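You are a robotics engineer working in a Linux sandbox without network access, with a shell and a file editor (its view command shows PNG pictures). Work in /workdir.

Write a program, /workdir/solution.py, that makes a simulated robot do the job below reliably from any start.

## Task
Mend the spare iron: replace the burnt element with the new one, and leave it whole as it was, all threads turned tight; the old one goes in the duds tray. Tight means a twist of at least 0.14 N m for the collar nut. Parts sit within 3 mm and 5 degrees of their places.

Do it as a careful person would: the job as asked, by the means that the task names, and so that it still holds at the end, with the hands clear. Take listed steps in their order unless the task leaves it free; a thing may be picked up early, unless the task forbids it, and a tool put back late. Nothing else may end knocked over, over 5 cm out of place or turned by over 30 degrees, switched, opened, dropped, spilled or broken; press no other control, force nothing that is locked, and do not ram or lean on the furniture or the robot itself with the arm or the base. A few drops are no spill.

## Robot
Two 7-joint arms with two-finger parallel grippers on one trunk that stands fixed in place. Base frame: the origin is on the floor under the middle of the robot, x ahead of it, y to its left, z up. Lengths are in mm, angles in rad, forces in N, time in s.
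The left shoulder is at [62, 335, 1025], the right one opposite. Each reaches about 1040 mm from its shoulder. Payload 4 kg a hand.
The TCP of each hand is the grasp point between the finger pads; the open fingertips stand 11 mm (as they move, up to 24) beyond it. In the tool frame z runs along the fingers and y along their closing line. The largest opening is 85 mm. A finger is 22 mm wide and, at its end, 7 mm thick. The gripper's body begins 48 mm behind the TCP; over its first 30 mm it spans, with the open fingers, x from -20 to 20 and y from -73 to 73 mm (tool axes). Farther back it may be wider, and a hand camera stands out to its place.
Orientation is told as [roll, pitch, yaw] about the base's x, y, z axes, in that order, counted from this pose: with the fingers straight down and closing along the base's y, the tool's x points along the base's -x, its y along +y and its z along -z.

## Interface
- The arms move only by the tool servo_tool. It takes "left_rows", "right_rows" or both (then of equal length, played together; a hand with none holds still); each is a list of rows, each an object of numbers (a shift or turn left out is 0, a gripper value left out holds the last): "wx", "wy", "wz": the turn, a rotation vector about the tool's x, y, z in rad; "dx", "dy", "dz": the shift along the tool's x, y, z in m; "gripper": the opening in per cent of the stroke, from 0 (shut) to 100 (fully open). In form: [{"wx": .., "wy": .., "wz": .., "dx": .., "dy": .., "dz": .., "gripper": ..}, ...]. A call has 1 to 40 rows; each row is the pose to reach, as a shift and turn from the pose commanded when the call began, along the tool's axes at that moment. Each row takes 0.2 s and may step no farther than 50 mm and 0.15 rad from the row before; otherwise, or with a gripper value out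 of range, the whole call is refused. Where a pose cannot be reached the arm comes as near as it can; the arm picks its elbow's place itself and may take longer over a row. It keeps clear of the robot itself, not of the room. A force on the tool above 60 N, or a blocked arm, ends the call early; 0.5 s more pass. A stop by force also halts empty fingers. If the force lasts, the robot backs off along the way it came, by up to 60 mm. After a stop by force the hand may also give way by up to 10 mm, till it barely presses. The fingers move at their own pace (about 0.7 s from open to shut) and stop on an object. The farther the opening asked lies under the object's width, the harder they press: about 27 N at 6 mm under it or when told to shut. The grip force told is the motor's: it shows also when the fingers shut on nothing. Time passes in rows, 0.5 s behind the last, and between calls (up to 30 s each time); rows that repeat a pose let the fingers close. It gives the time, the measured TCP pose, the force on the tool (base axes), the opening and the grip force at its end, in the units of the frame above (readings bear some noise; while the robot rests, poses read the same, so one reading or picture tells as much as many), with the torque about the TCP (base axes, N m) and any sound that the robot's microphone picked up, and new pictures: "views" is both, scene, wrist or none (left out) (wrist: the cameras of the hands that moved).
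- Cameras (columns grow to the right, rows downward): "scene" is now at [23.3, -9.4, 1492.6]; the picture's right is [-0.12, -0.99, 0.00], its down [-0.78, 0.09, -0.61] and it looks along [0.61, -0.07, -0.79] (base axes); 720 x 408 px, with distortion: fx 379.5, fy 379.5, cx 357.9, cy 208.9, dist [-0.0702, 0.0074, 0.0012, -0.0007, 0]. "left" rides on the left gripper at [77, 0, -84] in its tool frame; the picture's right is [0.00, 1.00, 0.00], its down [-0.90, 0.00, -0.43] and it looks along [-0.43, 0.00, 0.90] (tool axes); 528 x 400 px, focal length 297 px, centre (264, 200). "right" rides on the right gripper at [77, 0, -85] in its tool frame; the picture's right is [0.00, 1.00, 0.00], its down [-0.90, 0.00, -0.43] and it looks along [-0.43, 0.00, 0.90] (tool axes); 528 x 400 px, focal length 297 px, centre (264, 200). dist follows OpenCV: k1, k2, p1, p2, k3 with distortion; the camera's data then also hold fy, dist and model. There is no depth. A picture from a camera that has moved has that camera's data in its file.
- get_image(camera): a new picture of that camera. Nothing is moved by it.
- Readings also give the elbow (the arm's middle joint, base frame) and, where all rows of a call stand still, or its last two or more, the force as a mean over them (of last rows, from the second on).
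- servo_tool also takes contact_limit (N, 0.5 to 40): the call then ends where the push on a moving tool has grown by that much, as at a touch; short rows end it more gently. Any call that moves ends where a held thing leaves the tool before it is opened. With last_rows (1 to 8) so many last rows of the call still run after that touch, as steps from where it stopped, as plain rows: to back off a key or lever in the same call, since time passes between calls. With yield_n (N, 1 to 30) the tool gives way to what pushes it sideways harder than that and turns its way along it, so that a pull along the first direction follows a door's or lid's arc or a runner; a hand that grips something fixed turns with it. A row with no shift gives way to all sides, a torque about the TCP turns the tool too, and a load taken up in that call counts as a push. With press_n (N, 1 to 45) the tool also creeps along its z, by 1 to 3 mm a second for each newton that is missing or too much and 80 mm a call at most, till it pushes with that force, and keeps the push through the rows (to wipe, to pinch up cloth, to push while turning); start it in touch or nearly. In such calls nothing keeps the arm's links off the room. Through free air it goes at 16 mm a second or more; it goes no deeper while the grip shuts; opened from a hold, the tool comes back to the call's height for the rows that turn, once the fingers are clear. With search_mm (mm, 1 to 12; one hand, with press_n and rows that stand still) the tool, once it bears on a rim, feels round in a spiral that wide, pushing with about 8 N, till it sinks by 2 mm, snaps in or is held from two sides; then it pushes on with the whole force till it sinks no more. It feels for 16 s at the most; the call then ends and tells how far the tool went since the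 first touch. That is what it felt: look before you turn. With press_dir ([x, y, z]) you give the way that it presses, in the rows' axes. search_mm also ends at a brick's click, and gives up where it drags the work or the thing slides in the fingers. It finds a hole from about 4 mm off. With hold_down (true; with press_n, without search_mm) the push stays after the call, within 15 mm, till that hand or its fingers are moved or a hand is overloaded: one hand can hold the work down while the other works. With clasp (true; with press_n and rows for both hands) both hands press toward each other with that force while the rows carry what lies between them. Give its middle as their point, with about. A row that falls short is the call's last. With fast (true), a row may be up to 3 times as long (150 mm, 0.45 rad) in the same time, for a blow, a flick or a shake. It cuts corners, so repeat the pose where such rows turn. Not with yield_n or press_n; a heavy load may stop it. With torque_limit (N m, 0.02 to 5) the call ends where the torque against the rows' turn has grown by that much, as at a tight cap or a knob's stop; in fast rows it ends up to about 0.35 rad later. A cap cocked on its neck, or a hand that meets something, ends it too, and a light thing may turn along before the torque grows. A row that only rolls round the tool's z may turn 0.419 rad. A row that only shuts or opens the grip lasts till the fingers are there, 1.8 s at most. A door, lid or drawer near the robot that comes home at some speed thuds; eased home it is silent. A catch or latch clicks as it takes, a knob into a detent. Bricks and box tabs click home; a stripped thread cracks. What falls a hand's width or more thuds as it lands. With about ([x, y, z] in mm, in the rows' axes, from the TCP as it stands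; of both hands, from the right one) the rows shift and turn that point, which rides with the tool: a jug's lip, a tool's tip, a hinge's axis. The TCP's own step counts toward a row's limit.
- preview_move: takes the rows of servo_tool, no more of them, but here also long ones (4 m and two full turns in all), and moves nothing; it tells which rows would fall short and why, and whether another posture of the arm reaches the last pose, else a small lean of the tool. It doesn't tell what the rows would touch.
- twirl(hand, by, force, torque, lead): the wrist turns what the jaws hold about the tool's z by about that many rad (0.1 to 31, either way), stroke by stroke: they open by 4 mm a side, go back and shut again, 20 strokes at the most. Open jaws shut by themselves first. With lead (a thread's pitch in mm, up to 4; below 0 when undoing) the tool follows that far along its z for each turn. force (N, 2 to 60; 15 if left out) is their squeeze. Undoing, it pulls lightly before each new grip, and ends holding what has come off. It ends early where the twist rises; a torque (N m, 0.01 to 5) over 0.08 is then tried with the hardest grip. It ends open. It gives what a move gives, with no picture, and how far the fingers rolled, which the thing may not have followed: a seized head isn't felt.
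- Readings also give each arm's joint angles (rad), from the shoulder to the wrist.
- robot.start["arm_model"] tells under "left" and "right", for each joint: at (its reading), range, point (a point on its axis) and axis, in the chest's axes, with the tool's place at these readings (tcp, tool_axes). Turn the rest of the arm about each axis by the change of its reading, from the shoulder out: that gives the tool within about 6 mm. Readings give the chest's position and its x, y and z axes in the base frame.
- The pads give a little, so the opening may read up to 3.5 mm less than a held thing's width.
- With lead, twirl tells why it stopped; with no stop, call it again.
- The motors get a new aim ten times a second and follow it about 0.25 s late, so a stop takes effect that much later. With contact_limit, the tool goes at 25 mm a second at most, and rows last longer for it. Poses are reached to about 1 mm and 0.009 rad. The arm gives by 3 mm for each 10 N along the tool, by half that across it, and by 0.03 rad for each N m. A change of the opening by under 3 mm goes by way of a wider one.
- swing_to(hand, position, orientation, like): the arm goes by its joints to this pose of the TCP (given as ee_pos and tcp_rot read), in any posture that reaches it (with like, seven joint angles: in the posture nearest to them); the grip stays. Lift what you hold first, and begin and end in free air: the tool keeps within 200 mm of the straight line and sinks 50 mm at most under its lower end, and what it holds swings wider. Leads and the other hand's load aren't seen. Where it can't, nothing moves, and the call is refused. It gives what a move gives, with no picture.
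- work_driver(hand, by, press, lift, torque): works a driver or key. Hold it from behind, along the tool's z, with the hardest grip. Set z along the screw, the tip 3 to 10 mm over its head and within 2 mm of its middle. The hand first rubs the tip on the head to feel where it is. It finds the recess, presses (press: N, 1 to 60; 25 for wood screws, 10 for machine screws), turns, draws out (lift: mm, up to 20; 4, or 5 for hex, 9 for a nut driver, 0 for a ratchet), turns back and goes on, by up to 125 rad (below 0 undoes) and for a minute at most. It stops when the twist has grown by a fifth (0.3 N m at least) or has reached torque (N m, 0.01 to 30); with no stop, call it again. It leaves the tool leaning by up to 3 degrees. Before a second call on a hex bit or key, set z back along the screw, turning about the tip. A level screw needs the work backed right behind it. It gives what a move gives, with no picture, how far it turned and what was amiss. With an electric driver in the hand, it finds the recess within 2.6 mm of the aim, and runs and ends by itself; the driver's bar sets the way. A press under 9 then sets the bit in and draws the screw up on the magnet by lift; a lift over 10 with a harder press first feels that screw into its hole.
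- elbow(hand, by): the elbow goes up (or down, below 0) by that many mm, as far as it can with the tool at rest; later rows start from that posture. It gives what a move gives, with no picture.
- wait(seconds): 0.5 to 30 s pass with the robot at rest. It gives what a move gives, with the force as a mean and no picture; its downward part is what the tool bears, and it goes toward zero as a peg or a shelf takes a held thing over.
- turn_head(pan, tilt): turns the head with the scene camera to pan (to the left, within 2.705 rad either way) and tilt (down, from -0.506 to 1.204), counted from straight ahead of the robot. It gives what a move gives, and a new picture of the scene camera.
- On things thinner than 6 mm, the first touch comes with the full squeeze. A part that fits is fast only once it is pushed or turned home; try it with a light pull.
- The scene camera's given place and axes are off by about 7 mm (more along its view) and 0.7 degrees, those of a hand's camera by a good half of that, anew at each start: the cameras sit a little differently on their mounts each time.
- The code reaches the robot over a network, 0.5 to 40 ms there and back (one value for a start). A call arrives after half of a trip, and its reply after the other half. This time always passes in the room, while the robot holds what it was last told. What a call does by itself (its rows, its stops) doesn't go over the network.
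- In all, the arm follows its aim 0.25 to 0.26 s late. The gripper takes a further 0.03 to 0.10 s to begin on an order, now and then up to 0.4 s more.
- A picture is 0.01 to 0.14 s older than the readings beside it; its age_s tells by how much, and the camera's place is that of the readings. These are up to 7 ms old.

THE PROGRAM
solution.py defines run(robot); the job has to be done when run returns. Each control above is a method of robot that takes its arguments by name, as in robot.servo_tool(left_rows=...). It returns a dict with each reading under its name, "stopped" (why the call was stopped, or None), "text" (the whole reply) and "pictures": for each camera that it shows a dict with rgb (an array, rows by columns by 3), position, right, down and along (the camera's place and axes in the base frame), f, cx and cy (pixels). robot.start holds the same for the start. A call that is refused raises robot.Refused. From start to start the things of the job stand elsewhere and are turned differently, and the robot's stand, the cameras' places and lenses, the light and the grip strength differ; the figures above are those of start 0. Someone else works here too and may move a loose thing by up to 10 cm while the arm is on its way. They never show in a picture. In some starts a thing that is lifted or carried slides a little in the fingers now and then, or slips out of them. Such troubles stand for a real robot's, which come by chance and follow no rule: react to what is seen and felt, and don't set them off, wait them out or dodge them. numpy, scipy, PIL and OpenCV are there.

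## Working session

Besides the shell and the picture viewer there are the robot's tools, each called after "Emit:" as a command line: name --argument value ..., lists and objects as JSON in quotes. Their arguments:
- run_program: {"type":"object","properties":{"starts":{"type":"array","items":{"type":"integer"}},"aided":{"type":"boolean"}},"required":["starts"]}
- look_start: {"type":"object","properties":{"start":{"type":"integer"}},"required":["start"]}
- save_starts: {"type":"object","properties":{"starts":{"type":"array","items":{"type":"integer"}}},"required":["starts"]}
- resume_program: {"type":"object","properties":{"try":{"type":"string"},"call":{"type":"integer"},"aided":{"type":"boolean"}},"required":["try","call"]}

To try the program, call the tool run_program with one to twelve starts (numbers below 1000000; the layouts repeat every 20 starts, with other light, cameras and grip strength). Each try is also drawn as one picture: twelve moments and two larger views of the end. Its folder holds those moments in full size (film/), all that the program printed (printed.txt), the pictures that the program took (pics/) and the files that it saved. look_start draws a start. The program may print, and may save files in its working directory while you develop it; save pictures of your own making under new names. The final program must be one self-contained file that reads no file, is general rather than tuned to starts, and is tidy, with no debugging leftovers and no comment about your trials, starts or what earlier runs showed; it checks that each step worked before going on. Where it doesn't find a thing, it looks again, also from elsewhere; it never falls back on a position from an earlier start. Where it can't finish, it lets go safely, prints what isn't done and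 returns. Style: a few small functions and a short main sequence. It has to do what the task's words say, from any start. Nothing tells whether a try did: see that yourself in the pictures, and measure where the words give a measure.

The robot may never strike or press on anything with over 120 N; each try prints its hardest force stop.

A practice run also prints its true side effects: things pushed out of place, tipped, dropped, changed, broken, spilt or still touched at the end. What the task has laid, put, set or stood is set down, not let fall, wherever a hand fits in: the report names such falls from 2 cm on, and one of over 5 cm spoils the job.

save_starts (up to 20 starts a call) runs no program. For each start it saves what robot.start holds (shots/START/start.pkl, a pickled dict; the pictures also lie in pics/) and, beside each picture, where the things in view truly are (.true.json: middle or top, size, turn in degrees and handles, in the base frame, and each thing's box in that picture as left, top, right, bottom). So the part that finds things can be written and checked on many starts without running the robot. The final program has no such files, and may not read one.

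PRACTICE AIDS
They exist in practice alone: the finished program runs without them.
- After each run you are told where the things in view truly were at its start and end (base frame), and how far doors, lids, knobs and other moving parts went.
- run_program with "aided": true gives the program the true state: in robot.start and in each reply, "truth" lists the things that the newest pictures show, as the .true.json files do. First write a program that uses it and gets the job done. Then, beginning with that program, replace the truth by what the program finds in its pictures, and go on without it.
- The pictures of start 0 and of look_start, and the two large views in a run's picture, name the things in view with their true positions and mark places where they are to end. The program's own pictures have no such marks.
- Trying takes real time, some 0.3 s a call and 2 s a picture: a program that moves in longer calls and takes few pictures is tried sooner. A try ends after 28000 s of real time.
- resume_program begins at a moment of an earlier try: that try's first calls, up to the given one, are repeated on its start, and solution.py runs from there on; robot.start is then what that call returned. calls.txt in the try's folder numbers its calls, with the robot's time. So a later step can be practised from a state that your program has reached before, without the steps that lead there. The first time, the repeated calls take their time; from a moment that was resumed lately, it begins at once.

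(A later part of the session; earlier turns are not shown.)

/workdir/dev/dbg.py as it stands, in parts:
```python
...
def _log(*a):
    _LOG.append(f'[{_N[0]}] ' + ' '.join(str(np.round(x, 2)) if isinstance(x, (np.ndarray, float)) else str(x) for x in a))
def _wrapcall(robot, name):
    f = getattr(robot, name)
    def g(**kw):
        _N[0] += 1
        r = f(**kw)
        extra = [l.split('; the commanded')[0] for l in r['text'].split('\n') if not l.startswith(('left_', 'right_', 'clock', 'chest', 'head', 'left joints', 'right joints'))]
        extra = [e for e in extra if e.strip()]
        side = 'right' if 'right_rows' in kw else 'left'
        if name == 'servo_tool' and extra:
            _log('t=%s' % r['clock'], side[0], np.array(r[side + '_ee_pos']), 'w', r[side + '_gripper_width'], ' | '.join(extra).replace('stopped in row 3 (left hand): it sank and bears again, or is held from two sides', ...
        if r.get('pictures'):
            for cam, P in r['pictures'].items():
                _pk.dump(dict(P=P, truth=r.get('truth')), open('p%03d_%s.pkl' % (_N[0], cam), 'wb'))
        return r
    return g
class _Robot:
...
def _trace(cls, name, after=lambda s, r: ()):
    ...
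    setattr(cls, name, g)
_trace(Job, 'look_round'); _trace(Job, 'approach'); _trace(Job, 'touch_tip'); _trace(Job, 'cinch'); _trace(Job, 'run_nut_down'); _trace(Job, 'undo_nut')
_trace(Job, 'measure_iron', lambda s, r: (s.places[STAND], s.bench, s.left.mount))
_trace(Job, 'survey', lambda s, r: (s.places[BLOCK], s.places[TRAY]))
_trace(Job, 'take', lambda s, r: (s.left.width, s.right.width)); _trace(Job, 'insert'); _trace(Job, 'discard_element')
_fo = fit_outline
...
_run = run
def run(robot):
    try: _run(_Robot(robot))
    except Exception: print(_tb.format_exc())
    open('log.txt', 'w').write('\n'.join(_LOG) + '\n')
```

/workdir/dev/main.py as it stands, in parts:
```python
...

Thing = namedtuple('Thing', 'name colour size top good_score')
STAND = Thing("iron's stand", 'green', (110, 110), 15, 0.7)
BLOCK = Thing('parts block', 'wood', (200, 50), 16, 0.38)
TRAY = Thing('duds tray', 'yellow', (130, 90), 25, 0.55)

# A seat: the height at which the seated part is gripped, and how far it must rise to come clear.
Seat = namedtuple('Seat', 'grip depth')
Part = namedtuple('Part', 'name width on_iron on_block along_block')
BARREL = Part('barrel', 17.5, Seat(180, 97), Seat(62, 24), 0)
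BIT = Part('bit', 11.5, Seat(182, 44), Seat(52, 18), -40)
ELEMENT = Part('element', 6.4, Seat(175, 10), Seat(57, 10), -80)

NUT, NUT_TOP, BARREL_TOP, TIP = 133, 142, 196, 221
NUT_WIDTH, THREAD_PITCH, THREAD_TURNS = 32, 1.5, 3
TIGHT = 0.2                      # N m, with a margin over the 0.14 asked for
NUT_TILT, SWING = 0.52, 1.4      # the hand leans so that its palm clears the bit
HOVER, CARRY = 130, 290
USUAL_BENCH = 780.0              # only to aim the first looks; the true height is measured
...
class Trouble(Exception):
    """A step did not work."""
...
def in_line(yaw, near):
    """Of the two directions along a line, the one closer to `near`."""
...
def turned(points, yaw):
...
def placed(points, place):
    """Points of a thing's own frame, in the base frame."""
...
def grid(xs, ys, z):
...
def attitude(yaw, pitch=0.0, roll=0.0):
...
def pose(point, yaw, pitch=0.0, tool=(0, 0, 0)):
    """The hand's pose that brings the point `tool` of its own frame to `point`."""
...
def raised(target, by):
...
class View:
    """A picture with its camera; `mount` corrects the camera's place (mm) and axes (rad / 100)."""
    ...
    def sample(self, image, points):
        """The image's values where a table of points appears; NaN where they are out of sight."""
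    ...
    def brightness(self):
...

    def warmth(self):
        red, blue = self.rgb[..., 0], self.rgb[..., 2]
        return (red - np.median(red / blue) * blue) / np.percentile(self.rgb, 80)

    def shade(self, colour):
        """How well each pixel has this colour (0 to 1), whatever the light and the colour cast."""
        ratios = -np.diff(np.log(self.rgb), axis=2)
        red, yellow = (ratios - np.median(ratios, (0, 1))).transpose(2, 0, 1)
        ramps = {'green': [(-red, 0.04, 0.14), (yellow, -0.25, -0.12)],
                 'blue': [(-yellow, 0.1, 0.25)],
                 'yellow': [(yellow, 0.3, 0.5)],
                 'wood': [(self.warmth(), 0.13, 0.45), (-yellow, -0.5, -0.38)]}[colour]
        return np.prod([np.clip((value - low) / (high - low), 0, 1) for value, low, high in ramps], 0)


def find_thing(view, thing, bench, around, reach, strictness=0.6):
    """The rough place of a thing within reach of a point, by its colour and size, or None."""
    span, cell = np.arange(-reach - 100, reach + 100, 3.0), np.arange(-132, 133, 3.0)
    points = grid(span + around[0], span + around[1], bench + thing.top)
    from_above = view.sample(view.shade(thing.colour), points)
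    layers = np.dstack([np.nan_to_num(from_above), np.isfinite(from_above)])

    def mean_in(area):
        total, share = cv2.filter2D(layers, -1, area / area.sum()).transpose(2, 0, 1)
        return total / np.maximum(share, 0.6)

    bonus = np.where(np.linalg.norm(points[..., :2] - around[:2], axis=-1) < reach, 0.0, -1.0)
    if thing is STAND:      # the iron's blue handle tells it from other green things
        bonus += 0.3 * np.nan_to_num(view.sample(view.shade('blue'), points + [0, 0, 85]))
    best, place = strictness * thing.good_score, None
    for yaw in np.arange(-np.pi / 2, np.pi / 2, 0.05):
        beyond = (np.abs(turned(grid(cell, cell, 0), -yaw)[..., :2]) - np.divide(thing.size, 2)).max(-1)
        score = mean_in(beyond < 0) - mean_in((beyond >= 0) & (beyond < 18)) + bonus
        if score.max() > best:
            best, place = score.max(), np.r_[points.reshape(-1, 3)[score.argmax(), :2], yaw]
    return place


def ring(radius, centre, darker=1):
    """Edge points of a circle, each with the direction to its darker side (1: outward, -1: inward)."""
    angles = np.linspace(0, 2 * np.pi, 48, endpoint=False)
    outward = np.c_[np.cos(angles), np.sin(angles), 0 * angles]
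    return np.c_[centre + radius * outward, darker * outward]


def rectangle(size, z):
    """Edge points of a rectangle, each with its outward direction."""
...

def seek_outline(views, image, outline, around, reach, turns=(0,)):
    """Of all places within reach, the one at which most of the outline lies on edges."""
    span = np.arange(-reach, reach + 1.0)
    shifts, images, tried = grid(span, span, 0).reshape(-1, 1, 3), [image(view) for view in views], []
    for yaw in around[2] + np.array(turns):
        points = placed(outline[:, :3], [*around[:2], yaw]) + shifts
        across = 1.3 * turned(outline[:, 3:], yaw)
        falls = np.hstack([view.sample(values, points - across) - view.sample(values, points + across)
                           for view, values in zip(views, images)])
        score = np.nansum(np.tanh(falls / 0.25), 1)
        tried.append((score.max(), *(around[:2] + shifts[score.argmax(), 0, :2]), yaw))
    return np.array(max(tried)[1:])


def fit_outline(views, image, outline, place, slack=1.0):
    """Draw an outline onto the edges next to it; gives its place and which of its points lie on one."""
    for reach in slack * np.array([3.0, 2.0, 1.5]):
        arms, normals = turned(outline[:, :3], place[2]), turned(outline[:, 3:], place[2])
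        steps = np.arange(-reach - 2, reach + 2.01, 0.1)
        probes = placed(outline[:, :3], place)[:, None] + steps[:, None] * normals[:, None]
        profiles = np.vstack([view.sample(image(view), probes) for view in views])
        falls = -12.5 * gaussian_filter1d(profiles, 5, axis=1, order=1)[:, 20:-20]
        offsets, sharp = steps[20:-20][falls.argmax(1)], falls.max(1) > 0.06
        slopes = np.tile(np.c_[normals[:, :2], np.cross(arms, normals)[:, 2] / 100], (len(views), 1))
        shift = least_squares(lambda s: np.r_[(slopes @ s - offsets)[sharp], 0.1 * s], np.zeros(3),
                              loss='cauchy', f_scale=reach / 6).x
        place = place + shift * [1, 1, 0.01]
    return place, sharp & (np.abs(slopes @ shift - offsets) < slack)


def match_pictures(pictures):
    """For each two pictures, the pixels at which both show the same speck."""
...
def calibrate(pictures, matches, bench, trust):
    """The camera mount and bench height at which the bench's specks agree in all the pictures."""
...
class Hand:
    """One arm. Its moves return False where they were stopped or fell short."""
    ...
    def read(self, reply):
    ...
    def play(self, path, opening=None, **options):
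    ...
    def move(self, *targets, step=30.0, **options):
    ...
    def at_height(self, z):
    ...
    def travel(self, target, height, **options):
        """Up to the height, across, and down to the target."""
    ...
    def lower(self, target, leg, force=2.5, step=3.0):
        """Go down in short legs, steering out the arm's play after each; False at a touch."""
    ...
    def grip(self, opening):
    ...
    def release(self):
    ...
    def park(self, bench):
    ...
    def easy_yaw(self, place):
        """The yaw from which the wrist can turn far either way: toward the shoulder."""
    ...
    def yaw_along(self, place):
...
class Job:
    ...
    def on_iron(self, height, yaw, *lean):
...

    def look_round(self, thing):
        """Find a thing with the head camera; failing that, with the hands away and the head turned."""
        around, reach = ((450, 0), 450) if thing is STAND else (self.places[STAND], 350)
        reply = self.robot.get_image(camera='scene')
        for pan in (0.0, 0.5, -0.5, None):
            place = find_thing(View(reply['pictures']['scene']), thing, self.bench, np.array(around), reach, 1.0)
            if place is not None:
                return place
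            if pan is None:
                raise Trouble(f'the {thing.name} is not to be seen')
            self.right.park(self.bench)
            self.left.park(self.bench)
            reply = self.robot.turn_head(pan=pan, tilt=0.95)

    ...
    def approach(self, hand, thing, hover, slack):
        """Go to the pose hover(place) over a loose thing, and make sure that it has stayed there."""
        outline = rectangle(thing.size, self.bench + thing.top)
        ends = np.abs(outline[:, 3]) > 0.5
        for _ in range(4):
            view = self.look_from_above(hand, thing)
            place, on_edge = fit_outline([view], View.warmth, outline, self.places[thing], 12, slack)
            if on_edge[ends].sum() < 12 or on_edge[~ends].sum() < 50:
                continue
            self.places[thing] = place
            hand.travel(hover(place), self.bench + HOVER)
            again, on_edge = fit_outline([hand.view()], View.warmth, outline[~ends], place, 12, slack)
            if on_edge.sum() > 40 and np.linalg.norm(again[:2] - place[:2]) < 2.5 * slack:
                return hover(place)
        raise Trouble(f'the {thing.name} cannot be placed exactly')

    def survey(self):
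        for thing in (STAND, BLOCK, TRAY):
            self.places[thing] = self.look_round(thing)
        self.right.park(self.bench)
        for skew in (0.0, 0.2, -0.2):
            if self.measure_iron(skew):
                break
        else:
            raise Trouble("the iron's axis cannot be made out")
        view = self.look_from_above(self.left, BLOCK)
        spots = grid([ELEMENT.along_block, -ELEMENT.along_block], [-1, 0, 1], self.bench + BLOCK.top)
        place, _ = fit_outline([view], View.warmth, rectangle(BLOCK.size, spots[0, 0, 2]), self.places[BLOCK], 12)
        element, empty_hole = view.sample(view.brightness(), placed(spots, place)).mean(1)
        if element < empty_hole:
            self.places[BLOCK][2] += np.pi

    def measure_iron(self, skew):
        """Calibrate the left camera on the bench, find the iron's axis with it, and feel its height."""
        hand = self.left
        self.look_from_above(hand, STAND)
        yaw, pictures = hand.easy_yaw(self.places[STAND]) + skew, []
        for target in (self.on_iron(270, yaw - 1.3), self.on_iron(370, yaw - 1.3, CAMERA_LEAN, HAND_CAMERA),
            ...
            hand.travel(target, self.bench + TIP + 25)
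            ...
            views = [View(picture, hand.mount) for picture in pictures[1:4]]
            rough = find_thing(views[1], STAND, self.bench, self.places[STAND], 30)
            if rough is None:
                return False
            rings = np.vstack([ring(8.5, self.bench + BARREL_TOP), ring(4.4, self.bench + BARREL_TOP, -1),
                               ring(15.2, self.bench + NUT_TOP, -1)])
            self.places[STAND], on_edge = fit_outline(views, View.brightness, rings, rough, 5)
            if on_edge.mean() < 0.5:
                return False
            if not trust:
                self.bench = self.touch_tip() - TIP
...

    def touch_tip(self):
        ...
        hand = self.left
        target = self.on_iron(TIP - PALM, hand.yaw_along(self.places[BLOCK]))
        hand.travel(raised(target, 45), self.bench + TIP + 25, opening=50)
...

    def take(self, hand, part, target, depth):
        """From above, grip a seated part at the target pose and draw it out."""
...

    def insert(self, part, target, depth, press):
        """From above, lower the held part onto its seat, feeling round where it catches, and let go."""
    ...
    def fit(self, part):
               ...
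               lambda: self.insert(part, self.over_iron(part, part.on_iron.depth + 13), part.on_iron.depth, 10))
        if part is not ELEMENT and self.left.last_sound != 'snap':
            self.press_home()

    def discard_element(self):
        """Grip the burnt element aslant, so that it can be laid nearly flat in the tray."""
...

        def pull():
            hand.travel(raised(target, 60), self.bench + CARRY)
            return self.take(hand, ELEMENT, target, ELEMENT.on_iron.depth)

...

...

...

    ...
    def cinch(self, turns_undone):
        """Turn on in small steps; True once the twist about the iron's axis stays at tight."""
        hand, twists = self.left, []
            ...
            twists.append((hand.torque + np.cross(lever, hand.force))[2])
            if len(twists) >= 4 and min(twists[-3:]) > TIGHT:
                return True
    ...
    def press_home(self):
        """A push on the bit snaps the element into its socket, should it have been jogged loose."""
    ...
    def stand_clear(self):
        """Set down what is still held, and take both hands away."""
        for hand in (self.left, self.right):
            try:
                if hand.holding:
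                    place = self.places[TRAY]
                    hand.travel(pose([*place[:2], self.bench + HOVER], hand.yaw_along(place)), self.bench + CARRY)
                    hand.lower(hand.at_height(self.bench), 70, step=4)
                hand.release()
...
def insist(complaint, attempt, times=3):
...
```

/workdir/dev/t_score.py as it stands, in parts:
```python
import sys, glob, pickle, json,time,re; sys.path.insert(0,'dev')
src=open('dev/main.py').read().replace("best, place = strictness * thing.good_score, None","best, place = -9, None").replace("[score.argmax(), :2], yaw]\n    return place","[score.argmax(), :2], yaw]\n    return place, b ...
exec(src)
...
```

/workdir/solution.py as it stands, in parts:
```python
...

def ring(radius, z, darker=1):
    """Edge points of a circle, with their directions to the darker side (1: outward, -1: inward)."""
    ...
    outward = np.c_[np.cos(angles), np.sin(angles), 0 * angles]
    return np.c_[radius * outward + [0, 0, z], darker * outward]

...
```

```bash
cd /workdir && python3 - <<'EOF'
s=open('dev/main.py').read()
def rep(a,b,n=1):
    global s
    assert s.count(a)==n,(s.count(a),a)
    s=s.replace(a,b)
rep('''    def warmth(self):
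        red, blue = self.rgb[..., 0], self.rgb[..., 2]
        return (red - np.median(red / blue) * blue) / np.percentile(self.rgb, 80)
''','''    def warmth(self, cast=0.0):
        return (self.rgb[..., 0] - np.exp(cast) * self.rgb[..., 2]) / np.percentile(self.rgb, 80)
''')
rep('''        red, yellow = (ratios - np.median(ratios, (0, 1))).transpose(2, 0, 1)
''','''        red, yellow = (ratios - np.median(ratios, (0, 1))).transpose(2, 0, 1)
        cast = np.median(ratios.sum(2))
''')
rep("(self.warmth(), 0.13, 0.45)","(self.warmth(cast), 0.13, 0.45)")
rep('''def ring(radius, centre, darker=1):''','''def ring(radius, z, darker=1):''')
rep('''np.c_[centre + radius * outward, darker * outward]''','''np.c_[radius * outward + [0, 0, z], darker * outward]''')
rep('''def seek_outline(views, image, outline, around, reach, turns=(0,)):
    """Of all places within reach, the one at which most of the outline lies on edges."""
    span = np.arange(-reach, reach + 1.0)
    shifts, images, tried = grid(span, span, 0).reshape(-1, 1, 3), [image(view) for view in views], []
    for yaw in around[2] + np.array(turns):
        points = placed(outline[:, :3], [*around[:2], yaw]) + shifts
        across = 1.3 * turned(outline[:, 3:], yaw)
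        falls = np.hstack([view.sample(values, points - across) - view.sample(values, points + across)
                           for view, values in zip(views, images)])
        score = np.nansum(np.tanh(falls / 0.25), 1)
        tried.append((score.max(), *(around[:2] + shifts[score.argmax(), 0, :2]), yaw))
    return np.array(max(tried)[1:])
''','''def seek_rings(views, rings, around, reach):
    """Of all places within reach, the one at which most of the rings' points lie on edges."""
    span = np.arange(-reach, reach + 1.0)
    centres = grid(span + around[0], span + around[1], 0).reshape(-1, 1, 3)
    points, across = centres + rings[:, :3], 1.3 * rings[:, 3:]
    falls = np.hstack([view.sample(view.brightness(), points - across)
                       - view.sample(view.brightness(), points + across) for view in views])
    return centres[np.nansum(np.tanh(falls / 0.25), 1).argmax(), 0]
''')
rep("slack * np.array([3.0, 2.0, 1.5])","slack * np.array([4.0, 2.5, 1.5])")
rep('''            rough = find_thing(views[1], STAND, self.bench, self.places[STAND], 30)
            if rough is None:
                return False
''','')
rep('''            self.places[STAND], on_edge = fit_outline(views, View.brightness, rings, rough, 5)
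            if on_edge.mean() < 0.5:
                return False
''','''            place, on_edge = fit_outline(views, View.brightness, rings, seek_rings(views, rings, self.places[STAND], 30))
            if on_edge.mean() < 0.5:
                return False
            self.places[STAND] = place
''')
rep("fit_outline([view], View.warmth, outline, self.places[thing], 12, slack)","fit_outline([view], View.warmth, outline, self.places[thing], slack)")
rep("outline[~ends], place, 12, slack)","outline[~ends], place, slack)")
rep("self.places[BLOCK], 12)","self.places[BLOCK])")
open('dev/main.py','w').write(s)
EOF
cat > dev/t_v4.py <<'EOF'
import sys, glob, pickle, json,time,re; sys.path.insert(0,'dev')
from main import *
np.set_printoptions(linewidth=250,suppress=True,formatter={'float':lambda x:'%5.1f'%x})
def truth(n):
    T={}
    for k in (n%20+20,n%20): T.update({t['name']:t for t in json.load(open(f'shots/{k}/pics/000_scene.true.json'))['things']})
    return T
for d in sorted(glob.glob('runs/01[46]_*'))[int(sys.argv[1])::2]:
    n=int(d.split('start')[1]); T=truth(n); c=np.array(T['collar nut']['centre'][:2])
    F=sorted(glob.glob(d+'/p*_left.pkl')); P=[pickle.load(open(f,'rb'))['P'] for f in F]
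    k=[i for i,p in enumerate(P) if abs(p['position'][2]-1110)<6 and p['along'][2]<-.99][0]
    Q=P[k-2:k+3]
    m,h=calibrate(Q,match_pictures(Q),780.,0)
    V=[View(p,m) for p in Q[1:4]]; t=time.time()
    rings=np.vstack([ring(8.5,h+BARREL_TOP),ring(4.4,h+BARREL_TOP,-1),ring(15.2,h+NUT_TOP,-1)])
    a=seek_rings(V,rings,P[k]['position'],30); p,e=fit_outline(V,View.brightness,rings,a)
    out=f"{n} iron: camera{P[k]['position'][:2]-c} h {h:.1f} fit{p[:2]-c} {e.mean():.2f} {time.time()-t:.1f}s"
    F=sorted(glob.glob(d+'/p*_right.pkl'))
    if len(F)>=3:
        V=[View(pickle.load(open(f,'rb'))['P']) for f in F[-3:-1]]
        for v in V: v.hidden[235:]=True; v.hidden[178:,225:303]=True
        c=np.array(T['duds']['centre'][:2]); O=rectangle(TRAY.size,805); ends=np.abs(O[:,3])>.5
        r=find_thing(V[0],TRAY,780,c+[20,20],130); p,e=fit_outline(V[:1],View.warmth,O,r,3); p2,e2=fit_outline(V[1:],View.warmth,O[~ends],p,3)
        out+=f' | tray {r[:2]-c} {p[:2]-c} {e[ends].sum()} {e[~ends].sum()} again {p2[:2]-p[:2]} {e2.sum()}'
    print(out)
EOF
(python3 dev/t_v4.py 0 > /tmp/a.txt & python3 dev/t_v4.py 1 > /tmp/b.txt; wait); cat /tmp/a.txt /tmp/b.txt
(python3 dev/t_score.py s 0 20 > /tmp/a.txt & python3 dev/t_score.py s 20 40 > /tmp/b.txt; wait); cat /tmp/a.txt /tmp/b.txt; python3 dev/t_score.py h
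```

```text
0 [   1    7] 1.18/0.35 [  -4    5] 0.80/0.20 [  -5   11] 0.86/0.12 5
1 [   2   -2] 1.14/0.33 [   5   -1] 0.65/0.22 [  -3   -1] 0.82/0.14 5
2 [   6   -2] 1.16/0.33 [   3   -5] 0.71/0.22 [   4    3] 0.86/0.13 5
3 [  -5    2] 1.15/0.33 [  -3    7] 0.61/0.22 [  -8    2] 0.75/0.14 5
4 [   0    2] 1.17/0.32 [  -4    2] 0.64/0.24 [  -7    3] 0.85/0.17 5
5 [   3   -6] 1.16/0.32 [   0   -6] 0.73/0.20 [  -1   -1] 0.88/0.14 5
6 [   8   -1] 1.18/0.34 [   1   -1] 0.74/0.21 [   1    4] 0.82/0.10 5
7 [  -3   -8] 1.18/0.41 [  -7  -10] 0.74/0.21 [  -7   -7] 0.86/0.18 5
8 [ -11    2] 1.17/0.30 [ -12    3] 0.77/0.25 [ -19    7] 0.90/0.28 5
9 [   0   -8] 1.15/0.34 [  -1  -12] 0.74/0.20 [  -2   -8] 0.90/0.14 5
10 [   5   -7] 1.15/0.34 [   2   -4] 0.79/0.23 [   2   -6] 0.80/0.14 5
11 [   1   -3] 1.17/0.33 [  -3   -5] 0.77/0.20 [  -3   -3] 0.88/0.16 5
12 [ -10    3] 1.17/0.31 [ -10    3] 0.63/0.24 [ -14    4] 0.89/0.23 5
13 [  12   16] 1.16/0.38 [   8   17] 0.74/0.24 [   6   18] 0.83/0.20 5
14 [  -5    3] 1.13/0.33 [  -5    3] 0.71/0.24 [  -8    4] 0.81/0.15 5
15 [  34    7] 1.14/0.50 [  28    7] 0.71/0.33 [  29    3] 0.80/0.33 5
16 [   1   -3] 1.16/0.33 [   0   -3] 0.71/0.21 [   0   -3] 0.83/0.14 5
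17 [   4    0] 1.14/0.35 [   1   -2] 0.79/0.21 [   5   -2] 0.90/0.15 5
18 [   0   -5] 1.10/0.35 [   2   -7] 0.71/0.21 [   2   -4] 0.89/0.17 5
19 [  11   -8] 1.15/0.36 [   7   -6] 0.65/0.24 [   4   -6] 0.76/0.10 5
20 [  10    7] 1.16/0.37 [   5    5] 0.77/0.24 [   4    8] 0.84/0.14 5
21 [  -1  -14] 1.15/0.36 [   2  -13] 0.71/0.24 [  -6  -13] 0.84/0.17 5
22 [  15    7] 1.15/0.37 [  15    7] 0.76/0.27 [  10    9] 0.83/0.20 5
23 [  13    8] 1.15/0.38 [  12    7] 0.80/0.27 [   7   11] 0.85/0.17 5
24 [  -6    8] 1.17/0.32 [ -10    5] 0.80/0.20 [ -13   12] 0.91/0.24 5
25 [  -9    3] 1.18/0.32 [ -15    3] 0.79/0.23 [ -13    5] 0.90/0.26 5
26 [   8   -7] 1.16/0.33 [   1   -4] 0.80/0.22 [   4   -5] 0.78/0.10 5
27 [  -3   -5] 1.16/0.32 [ -13   -7] 0.80/0.24 [  -7   -1] 0.88/0.18 5
28 [  -5    2] 1.17/0.31 [  -9    0] 0.82/0.23 [ -10    7] 0.90/0.23 5
29 [  -3   -2] 1.16/0.32 [  -7   -3] 0.79/0.20 [  -8    1] 0.90/0.20 5
30 [  -1   29] 1.17/0.40 [  -1   26] 0.70/0.24 [ -10   36] 0.89/0.25 5
31 [  -8    9] 1.18/0.31 HIDDEN [ 517  260   -0] 0.74 [ -15    9] 0.89/0.24 4
32 [  17   -3] 1.14/0.39 [  17   -3] 0.69/0.25 [  16   -2] 0.88/0.26 5
33 [  -3   13] 1.17/0.34 [  -7   11] 0.73/0.21 [  -6   15] 0.86/0.19 5
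34 [  -8   -9] 1.16/0.32 [  -8   -9] 0.74/0.21 [ -11   -2] 0.87/0.18 5
35 [  -5   -5] 1.17/0.34 [ -14   -8] 0.78/0.22 [ -10   -3] 0.90/0.21 5
36 [   1    3] 1.12/0.35 [   3    3] 0.67/0.23 [   3    6] 0.86/0.15 5
37 [  -8   -3] 1.15/0.33 [  -8   -5] 0.79/0.22 [ -13   -2] 0.92/0.20 5
38 [  -3    4] 1.12/0.35 [  -4    2] 0.72/0.23 [  -1    8] 0.92/0.17 5
39 [ -10   -8] 1.15/0.33 [ -14   -6] 0.69/0.23 [ -17   -9] 0.76/0.21 5
rt1 | [   6    2] 0.96/0.30 | [  -3   -4] 0.80/0.06 | [  -6   -4] 0.81/0.06 | [  -6   -4] 0.69/0.06 | [   6   -1] 0.89/0.23
t10 | [  15   -1] 0.87/0.30 | [   3   -1] 0.85/0.01 | [   3   -1] 0.84/0.02 | [   3   -1] 0.69/0.02 | [  -3    2] 0.91/0.16
t11 | [   6    2] 0.98/0.30 | [   0   -1] 0.74/0.02 | [ -18    2] 0.77/0.02 | [  -3   -1] 0.63/0.02 | [   0    2] 0.93/0.20
t12 | [   6   -1] 0.93/0.30 | [  -3   -4] 0.75/0.01 | [ -36   -7] 0.73/0.01 | [  -3   -4] 0.62/0.01 | [   3   -1] 0.90/0.21
t15 | [   6   -1] 0.95/0.30 | [   0   -4] 0.73/0.03 | [   0   -4] 0.73/0.03 | [  -3   -4] 0.61/0.03 | [   3   -1] 0.90/0.19
t17 | [   0    5] 0.94/0.30 | [   3    2] 0.81/0.04 | [   3    2] 0.80/0.05 | [   3    2] 0.70/0.04 | [   0   -4] 0.89/0.22
t18 | [  15   -1] 0.86/0.30 | [   0    2] 0.84/0.15 | [   0    2] 0.84/0.19 | [   3    2] 0.72/0.22 | [  -3   -1] 0.88/0.12
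rt3 | [  15   -7] 0.84/0.30 | [   3    2] 0.83/0.02 | [   3    2] 0.82/0.02 | [   3    2] 0.71/0.03 | [   3    2] 0.85/0.17
rt5 | [  12   -1] 0.90/0.30 | [   3   -1] 0.83/0.05 | [   0   -1] 0.82/0.06 | [   0   -1] 0.69/0.06 | [   0   -7] 0.85/0.20
rt8 | [   3    5] 0.94/0.30 | [  -6   -1] 0.76/0.07 | [ -51    2] 0.76/0.07 | [  -6   -1] 0.61/0.06 | [   3    5] 0.93/0.20
(array([ 525,  114,   -0]), np.float64(0.8527554869651794))
(array([ 525,  114,   -0]), np.float64(0.8350920081138611))
(array([ 525,  114,   -0]), np.float64(0.848808228969574))Traceback (most recent call last):
  File "/workdir/dev/t_v4.py", line 22, in <module>
    c=np.array(T['duds']['centre'][:2]); O=rectangle(TRAY.size,805); ends=np.abs(O[:,3])>.5
               ~~~~~~~~~^^^^^^^^^^
KeyError: 'centre'
Traceback (most recent call last):
  File "/workdir/dev/t_v4.py", line 22, in <module>
    c=np.array(T['duds']['centre'][:2]); O=rectangle(TRAY.size,805); ends=np.abs(O[:,3])>.5
               ~~~~~~~~~^^^^^^^^^^
KeyError: 'centre'
```

```bash
cd /workdir && sed -i "s/T\['duds'\]\['centre'\]/T['duds']['top']/" dev/t_v4.py && (python3 dev/t_v4.py 0 > /tmp/a.txt & python3 dev/t_v4.py 1 > /tmp/b.txt; wait); cat /tmp/a.txt /tmp/b.txt
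```

```text
0 iron: camera[  5.9  -5.0] h 780.3 fit[ -0.2  -0.0] 0.81 0.4s | tray [  3.0   0.0] [ -0.1  -1.3] 45 124 again [ -0.1   0.4] 126
41 iron: camera[  9.9  -0.8] h 777.1 fit[ -0.1  -0.2] 0.69 0.4s | tray [  0.0   3.0] [ -2.4   4.6] 43 110 again [ -0.0  -0.4] 126
43 iron: camera[  6.9  -2.0] h 778.4 fit[  0.1  -0.0] 0.67 0.3s
46 iron: camera[  1.5  -3.2] h 780.0 fit[ -0.3  -0.2] 0.71 0.3s | tray [ -3.0   0.0] [ -3.6   0.7] 43 124 again [ -0.0   0.0] 126
48 iron: camera[  8.8   0.7] h 780.2 fit[  0.0  -0.1] 0.80 0.3s | tray [  3.0   3.0] [  0.8   2.0] 43 120 again [  0.3   0.8] 125
50 iron: camera[ 12.1  -0.7] h 780.3 fit[  0.4  -0.1] 0.74 0.3s
4 iron: camera[  9.5   6.7] h 779.2 fit[  0.0  -0.2] 0.76 0.3s | tray [  3.0   0.0] [  2.7  -0.3] 43 126 again [ -0.2  -0.3] 126
42 iron: camera[  3.7  -5.3] h 778.6 fit[ -0.0  -0.2] 0.73 0.3s | tray [ -3.0   0.0] [ -4.5  -0.7] 43 124 again [  0.5  -1.0] 124
45 iron: camera[ 11.5  -2.5] h 780.6 fit[  0.1   0.2] 0.81 0.3s | tray [  3.0   6.0] [  0.7   8.0] 43 117 again [  0.2   0.5] 60
47 iron: camera[ 13.4   5.4] h 780.7 fit[  0.3   0.0] 0.76 0.3s | tray [ -3.0   0.0] [ -6.5  -1.0] 43 122 again [  0.0  -0.1] 123
49 iron: camera[ 10.1   1.8] h 779.3 fit[  0.1  -0.1] 0.80 0.5s | tray [  3.0  -3.0] [  2.0  -2.3] 43 126 again [  0.3   0.8] 124
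51 iron: camera[  7.9   1.8] h 780.0 fit[ -0.1  -0.0] 0.78 0.5s | tray [ -3.0   3.0] [ -5.7   1.3] 43 111 again [  0.1  -1.0] 124
```

```bash
cd /workdir && python3 -c "
import json
for n in range(20):
    T={}
    for k in (n+20,n): T.update({t['name']:t for t in json.load(open(f'shots/{k}/pics/000_scene.true.json'))['things']})
    print(n,[([int(v) for v in T[k].get('centre',T[k].get('top'))[:2]],int(T[k]['yaw'])) for k in ('collar nut','iron parts block','duds')], [k for k in T if k not in ('collar nut','iron parts block','duds','hollow copper bit','steel barrel','new element','burnt element')] if n<2 else '')
"; grep -h -A3 "take element -> True" runs/01[46]*/log.txt | grep -v "fit \[" | cut -c1-150 | grep -v "^--" | grep -v "22.. *6\.\|85\.. *6\." | head -0; for f in runs/01[46]*/log.txt; do sed -n '/discard_element/,/insert element/p' $f | grep -c "heard: snap"; done | tr '\n' ' '; grep -l "out of reach" runs/01[46]*/log.txt
```

```text
0 [([550, -5], -90), ([524, 116], -91), ([513, -166], -68)] ['duds tray', 'spare iron stand', 'parts scale tare button']
1 [([450, -5], -90), ([424, 101], -85), ([456, -151], -96)] ['spare iron stand', 'duds tray']
2 [([500, -5], -90), ([494, 150], -94), ([493, -152], -64)] 
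3 [([400, -105], -90), ([379, 53], -81), ([408, -260], -77)] 
4 [([500, 45], -90), ([498, 202], -99), ([498, -129], -123)] 
5 [([500, -55], -90), ([494, 59], -93), ([492, -204], -114)] 
6 [([450, -105], -90), ([455, 16], -85), ([440, -259], -70)] 
7 [([500, -5], -90), ([477, 140], -76), ([492, -142], -76)] 
8 [([550, 45], -90), ([529, 156], -92), ([503, -118], -108)] 
9 [([500, -5], -90), ([480, 136], -99), ([478, -162], -114)] 
10 [([450, -105], -90), ([442, 61], -91), ([415, -273], -91)] 
11 [([550, 95], -90), ([526, 253], -97), ([499, -52], -84)] 
12 [([450, 95], -90), ([439, 245], -86), ([422, -68], -101)] 
13 [([500, -5], -90), ([501, 131], -86), ([479, -167], -83)] 
14 [([400, -55], -90), ([378, 110], -94), ([393, -236], -88)] 
15 [([550, -5], -90), ([555, 108], -90), ([560, -149], -99)] 
16 [([400, -55], -90), ([379, 62], -102), ([361, -220], -89)] 
17 [([400, 95], -90), ([405, 193], -88), ([365, -41], -111)] 
18 [([350, -5], -90), ([354, 116], -78), ([321, -172], -120)] 
19 [([450, -5], -90), ([452, 112], -79), ([431, -164], -60)] 
1 1 1 1 0 1 1 1 1 1 0 1 runs/014_start0/log.txt
runs/016_start50/log.txt
```

```bash
cd /workdir && grep -B3 -A3 "out of reach" runs/014_start0/log.txt | cut -c1-260; grep -n "preview" dev/*.py | head
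```

```text
[144]    fit [ 5.1261e+02 -1.6700e+02  3.8000e-01] moved [-0.14  0.37  0.  ] ends 0 sides 126 of 126
[144] approach duds tray -> [ 5.3011e+02 -1.6048e+02  9.5086e+02 -2.7600e+00 -4.0000e-01]
[147] t=246.4 r [ 529.9 -161.7  817. ] w 6.2 stopped in row 12 (right hand): the force on the tool changed by as much as was asked
[150] t=251.3 r [ 531.3 -158.9 1056. ] w 22.2 right hand out of reach, approached as far as the arm can: row 6 (row 6: joint 6 at its end (1 is at the shoulder); short by 13.0 mm and 0.017 rad)
[154] discard_element -> None
[157]    fit [ 5.2351e+02  1.1595e+02 -1.0000e-02] moved [-1.74 -0.95  0.01] ends 41 sides 196 of 242
[160]    fit [ 5.2351e+02  1.1585e+02 -1.0000e-02] moved [-0.  -0.1  0. ] ends 0 sides 122 of 196
dev/e2.py:9:    print(robot.preview_move(left_rows=L.rows([500,-5,1060], R))['text'])
dev/e2.py:11:    print(robot.preview_move(left_rows=L.rows([500,-5,1060], R))['text'])
```

```bash
cd /workdir && python3 - <<'EOF'
s=open('dev/main.py').read()
def rep(a,b,n=1):
    global s
    assert s.count(a)==n,(s.count(a),a)
    s=s.replace(a,b)
rep('''Thing = namedtuple('Thing', 'name colour size top good_score')
STAND = Thing("iron's stand", 'green', (110, 110), 15, 0.7)
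BLOCK = Thing('parts block', 'wood', (200, 50), 16, 0.38)
TRAY = Thing('duds tray', 'yellow', (130, 90), 25, 0.55)

# A seat: the height at which the seated part is gripped, and how far it must rise to come clear.
Seat = namedtuple('Seat', 'grip depth')
Part = namedtuple('Part', 'name width on_iron on_block along_block')
BARREL = Part('barrel', 17.5, Seat(180, 97), Seat(62, 24), 0)
BIT = Part('bit', 11.5, Seat(182, 44), Seat(52, 18), -40)
ELEMENT = Part('element', 6.4, Seat(175, 10), Seat(57, 10), -80)
''','''Thing = namedtuple('Thing', 'name colour size top')
STAND = Thing("iron's stand", 'green', (110, 110), 15)
BLOCK = Thing('parts block', 'wood', (200, 50), 16)
TRAY = Thing('duds tray', 'yellow', (130, 90), 25)

# A seat: the height at which the seated part is gripped, how far it must rise to come clear,
# and the rise below which it is past every edge that it can catch on.
Seat = namedtuple('Seat', 'grip depth past_edges')
Part = namedtuple('Part', 'name width on_iron on_block along_block')
BARREL = Part('barrel', 17.5, Seat(180, 97, 7), Seat(62, 24, 13), 0)
BIT = Part('bit', 11.5, Seat(182, 44, 20), Seat(52, 18, 13), -40)
ELEMENT = Part('element', 6.4, Seat(175, 10, 5), Seat(57, 10, 6), -80)
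FREE_STRETCH = 45                # along the block
''')
rep("TIGHT = 0.2                      # N m","TIGHT = 0.19                     # N m")
rep("HOVER, CARRY = 130, 290","HOVER, CARRY = 130, 300")
rep("def find_thing(view, thing, bench, around, reach, strictness=0.6):","def find_thing(view, thing, bench, around, reach):")
rep("best, place = strictness * thing.good_score, None","best, place = 0.45, None")
a=s.index("    def look_round(self, thing):"); b=s.index("    def measure_iron(self, skew):")
s=s[:a]+'''    def spot(self, view, thing, around, reach):
        """Note where the view shows a thing, keeping its ends apart; False if it does not show it."""
        place = find_thing(view, thing, self.bench, np.array(around), reach)
        if place is not None:
            self.places[thing] = np.r_[place[:2], in_line(place[2], self.places.get(thing, place)[2])]
        return place is not None

    def look_round(self, thing):
        """Find a thing with the head camera; failing that, with the hands away and the head turned."""
        area = ((450, 0), 450) if thing is STAND else (self.places[STAND], 350)
        if self.spot(View(self.robot.get_image(camera='scene')['pictures']['scene']), thing, *area):
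            return
        self.right.park(self.bench)
        self.left.park(self.bench)
        for pan in (0.0, 0.5, -0.5):
            if self.spot(View(self.robot.turn_head(pan=pan, tilt=0.95)['pictures']['scene']), thing, *area):
                return
        raise Trouble(f'the {thing.name} is not to be seen')

    def look_from_above(self, hand, thing):
        """Bring the hand over a thing, wherever it lies now, and return the view from there."""
        for _ in range(5):
            before = self.places[thing]
            yaw = hand.easy_yaw(before) if thing is STAND else hand.yaw_along(before)
            hand.travel(pose([*before[:2], self.bench + CARRY], yaw), self.bench + CARRY)
            view = hand.view()
            if not self.spot(view, thing, before, 130):
                self.look_round(thing)
            elif np.linalg.norm((self.places[thing] - before)[:2]) < 15:
                return view
        raise Trouble(f'the {thing.name} cannot be made out')

    def approach(self, hand, thing, hover, slack):
        """Go to the pose hover(place) over a loose thing, and make sure that it has stayed there."""
        outline = rectangle(thing.size, self.bench + thing.top)
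        ends = np.abs(outline[:, 3]) > 0.5
        for _ in range(4):
            view = self.look_from_above(hand, thing)
            place, on_edge = fit_outline([view], View.warmth, outline, self.places[thing], slack)
            if on_edge[ends].sum() < 12 or on_edge[~ends].sum() < 50:
                self.look_round(thing)
                continue
            self.places[thing] = place
            hand.travel(hover(place), self.bench + HOVER)
            again, on_edge = fit_outline([hand.view()], View.warmth, outline[~ends], place, slack)
            if on_edge.sum() > 40 and np.linalg.norm(again[:2] - place[:2]) < 2.5 * slack:
                return hover(place)
        raise Trouble(f'the {thing.name} cannot be placed exactly')

    def survey(self):
        for thing in (STAND, BLOCK, TRAY):
            self.look_round(thing)
        self.right.park(self.bench)
        if not any(self.measure_iron(skew) for skew in (0.0, 0.2, -0.2)):
            raise Trouble("the iron's axis cannot be made out")
        view = self.look_from_above(self.left, BLOCK)
        top = self.bench + BLOCK.top
        place, _ = fit_outline([view], View.warmth, rectangle(BLOCK.size, top), self.places[BLOCK])
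        spots = grid([ELEMENT.along_block, -ELEMENT.along_block], [-1, 0, 1], top)
        element, empty_hole = view.sample(view.brightness(), placed(spots, place)).mean(1)
        if element < empty_hole:
            self.places[BLOCK][2] += np.pi

'''+s[b:]
a=s.index("    def take(self, hand, part, target, depth):"); b=s.index("    def discard_element(self):")
s=s[:a]+'''    def take(self, hand, part, seat, target):
        """From above, grip a seated part at the target pose and draw it out."""
        hand.grip(part.width + 18)
        if not (hand.lower(raised(target, 9), 40, force=4, step=5) and hand.lower(target, 3, force=4)):
            return False
        if abs(hand.grip(0) - part.width) < 2.5:
            hand.holding = part
            if hand.move(raised(target, 15), step=3, contact_limit=20):
                return hand.move(raised(target, seat.depth + 15), step=6)
        hand.release()
        return False

    def insert(self, seat, target, press):
        """From above, lower the held part onto its seat, feeling round where it catches, and let go."""
        hand, in_socket = self.left, seat is ELEMENT.on_iron
        if in_socket:
            hand.last_sound = None
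        if hand.lower(raised(target, seat.depth + 10), 40, step=5):
            hand.lower(raised(target, seat.depth + 2), 2.7)
        for _ in range(4):
            hand.lower(hand.at_height(target[2] - 8), 12)
            home = hand.pos[2] < target[2] + seat.past_edges
            if home:
                hand.move(hand.at_height(hand.pos[2] - 7), step=1, contact_limit=press)
            if hand.last_sound == 'snap' if in_socket else home:
                hand.release()
                hand.move(hand.at_height(target[2] + 60), step=15)
                return True
            hand.play([hand.goal] * 3, press_n=press, search_mm=4)
        hand.move(hand.at_height(max(hand.goal[2], target[2] + seat.depth) + 20), step=6)
        return False

    def over_iron(self, part, height):
        """Bring the left hand over the iron; gives its pose on the part seated there."""
        target = self.on_iron(part.on_iron.grip, self.left.yaw_along(self.places[BLOCK]))
        self.left.travel(raised(target, height), self.bench + CARRY)
        return target

    def over_block(self, part):
        """Bring the left hand over the part's seat on the block; gives its pose on the part seated there."""
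        def hover(place):
            return pose(placed([part.along_block, 0, self.bench + HOVER], place), self.left.yaw_along(place))
        return raised(self.approach(self.left, BLOCK, hover, 1.0), part.on_block.grip - HOVER)

    def put_on_block(self, part):
        insist(f'the {part.name} does not go on the block',
               lambda: self.insert(part.on_block, self.over_block(part), 6))

    def set_aside(self, part):
        insist(f'the {part.name} does not come off',
               lambda: self.take(self.left, part, part.on_iron, self.over_iron(part, 60)))
        self.put_on_block(part)

    def fit(self, part):
        """Bring a part from the block to the iron; if it will not go on, put it back and grip it anew."""
        for _ in range(3):
            insist(f'the {part.name} cannot be picked up',
                   lambda: self.take(self.left, part, part.on_block, self.over_block(part)))
            if self.insert(part.on_iron, self.over_iron(part, part.on_iron.depth + 20), 10):
                return None if self.left.last_sound == 'snap' else self.press_home()
            self.put_on_block(part)
        raise Trouble(f'the {part.name} does not go on the iron')

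'''+s[b:]
rep("return self.take(hand, ELEMENT, target, ELEMENT.on_iron.depth)","return self.take(hand, ELEMENT, ELEMENT.on_iron, target)")
rep('''            if len(twists) >= 4 and min(twists[-3:]) > TIGHT:''','''            if np.sum(np.array(twists[1:]) > TIGHT) >= 3:''')
rep('''"""Turn on in small steps; True once the twist about the iron's axis stays at tight."""''','''"""Turn on in small steps; True once the twist about the iron's axis has read tight three times."""''')
rep('''        for hand in (self.left, self.right):
            try:
                if hand.holding:
                    place = self.places[TRAY]
                    hand.travel(pose([*place[:2], self.bench + HOVER], hand.yaw_along(place)), self.bench + CARRY)
''','''        for hand, thing, along in ((self.left, BLOCK, FREE_STRETCH), (self.right, TRAY, 0)):
            try:
                if hand.holding:
                    place = self.places[thing]
                    point = placed([along, 0, self.bench + HOVER], place)
                    hand.travel(pose(point, hand.yaw_along(place)), self.bench + CARRY)
''')
open('dev/main.py','w').write(s)

d=open('dev/dbg.py').read()
d=d.replace("_trace(Job, 'look_round');","_trace(Job, 'look_round', lambda s, r: list(s.places.values()));")
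d=d.replace("_trace(Job, 'insert');","_trace(Job, 'insert', lambda s, r: (s.left.last_sound,));")
open('dev/dbg.py','w').write(d)
EOF
cat dev/main.py dev/dbg.py > solution.py; python3 -c "import solution"; grep -n "class Watch" -A32 dev/hand.py
```

```text
14:class Watch:
15-    def __init__(s): s.prev = {}; s.rel = {}; s.n = 0; s.T = {}
16-    def __call__(s, hand, r, tag):
17-        s.n += 1
18-        for t in r.get('truth') or []:
19-            n = t['name']; s.T[n] = t
20-            if n not in ('hollow copper bit', 'steel barrel', 'new element', 'burnt element', 'collar nut', 'iron parts block', 'duds tray', 'spare iron stand'): continue
21-            c = np.array(t['centre']); key = np.r_[c, t['tilt']]
22-            held = hand.holding == n or (hand.holding == 'steel barrel' and n == 'collar nut')
23-            if held:
24-                rel = np.r_[hand.rot.T @ (c - hand.pos), t['tilt'] * (hand.side == 'left')]
25-                if n in s.rel and np.abs(rel - s.rel[n]).max() > 1.9 and n != 'collar nut':
26-                    print(f'  !! call {s.n} t={r["clock"]} {tag}: {n} in hand {np.round(s.rel[n],1)} -> {np.round(rel,1)} w={hand.width} at {hand.pos}')
27-                    s.rel[n] = rel
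28-                s.rel.setdefault(n, rel); s.prev[n] = key
29-            else:
30-                s.rel.pop(n, None)
31-                if n in s.prev and np.abs(key - s.prev[n]).max() > 2.9 and n != 'collar nut':
32-                    print(f'  !! call {s.n} t={r["clock"]} {tag}: {n} moved {s.prev[n]} -> {key} yaw {t["yaw"]} hand at {hand.pos}')
33-                    s.prev[n] = key
34-                s.prev.setdefault(n, key)
35-        extra = [l.split('; the commanded')[0] for l in r['text'].split('\n') if not l.startswith(('left_', 'right_', 'clock', 'chest', 'head', 'left joints', 'right joints'))]
36-        extra = [e for e in extra if 'by as much as was asked' not in e]
37-        if extra and tag != 'pic': print(f'  call {s.n} {tag} z={hand.pos[2]}:', ' | '.join(extra).replace('stopped in row 3 (left hand): it sank and bears again, or is held from two sides', 'sank').replace('the left tool went since the first touch', 'went')[:260])
38-WATCH = Watch()
39-
40-class Hand:
41-    def __init__(self, robot, side):
42-        self.robot, self.side, self.holding = robot, side, None
43-        self.read(robot.start)
44-        self.resync()
45-        self.goal = np.r_[self.pos, self.rpy[2], self.rpy[1]]
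46-        self.shoulder = np.array([62.0, 335.0 if side == 'left' else -335.0])
```

```bash
cd /workdir && python3 - <<'EOF'
s=open('dev/main.py').read()
a='''                return None if self.left.last_sound == 'snap' else self.press_home()
'''
b='''                if part is not ELEMENT and self.left.last_sound != 'snap':
                    self.press_home()
                return
'''
assert a in s
open('dev/main.py','w').write(s.replace(a,b))
d=open('dev/dbg.py').read()
d=d.replace("        if r.get('pictures'):","        _watch(r)\n        if r.get('pictures'):")
d=d.replace("def _wrapcall(","""_HANDS, _PREV, _REL = [], {}, {}
_hi = Hand.__init__
def _h(s, *a): _hi(s, *a); _HANDS.append(s)
Hand.__init__ = _h
def _watch(r):
    for t in r.get('truth') or []:
        n = t['name']
        if n == 'collar nut' or 'centre' not in t: continue
        c = np.array(t['centre'], float); key = np.r_[c, t.get('tilt', 0)]
        H = [h for h in _HANDS if h.holding and n.endswith(h.holding.name) and (n == 'burnt element') == (h.side == 'right')]
        if H:
            h = H[0]; pos = np.array(r[h.side + '_ee_pos']); R = attitude(*r[h.side + '_tcp_rot'][::-1])
            rel = np.r_[R.T @ (c - pos), t['tilt'] * (h.side == 'left')]
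            if n in _REL and np.abs(rel - _REL[n]).max() > 2.4:
                _log('!! IN HAND', n, _REL[n], '->', rel, 'w', r[h.side + '_gripper_width'], 'at', pos); _REL[n] = rel
            _REL.setdefault(n, rel); _PREV[n] = key
        else:
            _REL.pop(n, None)
            if n in _PREV and np.abs(key - _PREV[n]).max() > 5.5:
                _log('!! MOVED', n, _PREV[n], '->', key, 'left', np.array(r.get('left_ee_pos', 0)), 'right', np.array(r.get('right_ee_pos', 0))); _PREV[n] = key
            _PREV.setdefault(n, key)
def _wrapcall(""")
d=d.replace("    try: _run(_Robot(robot))","    np.set_printoptions(suppress=True, linewidth=200)\n    try: _run(_Robot(robot))")
open('dev/dbg.py','w').write(d)
EOF
cat dev/main.py dev/dbg.py > solution.py; python3 -c "import solution"
```

```text
(no output)
```

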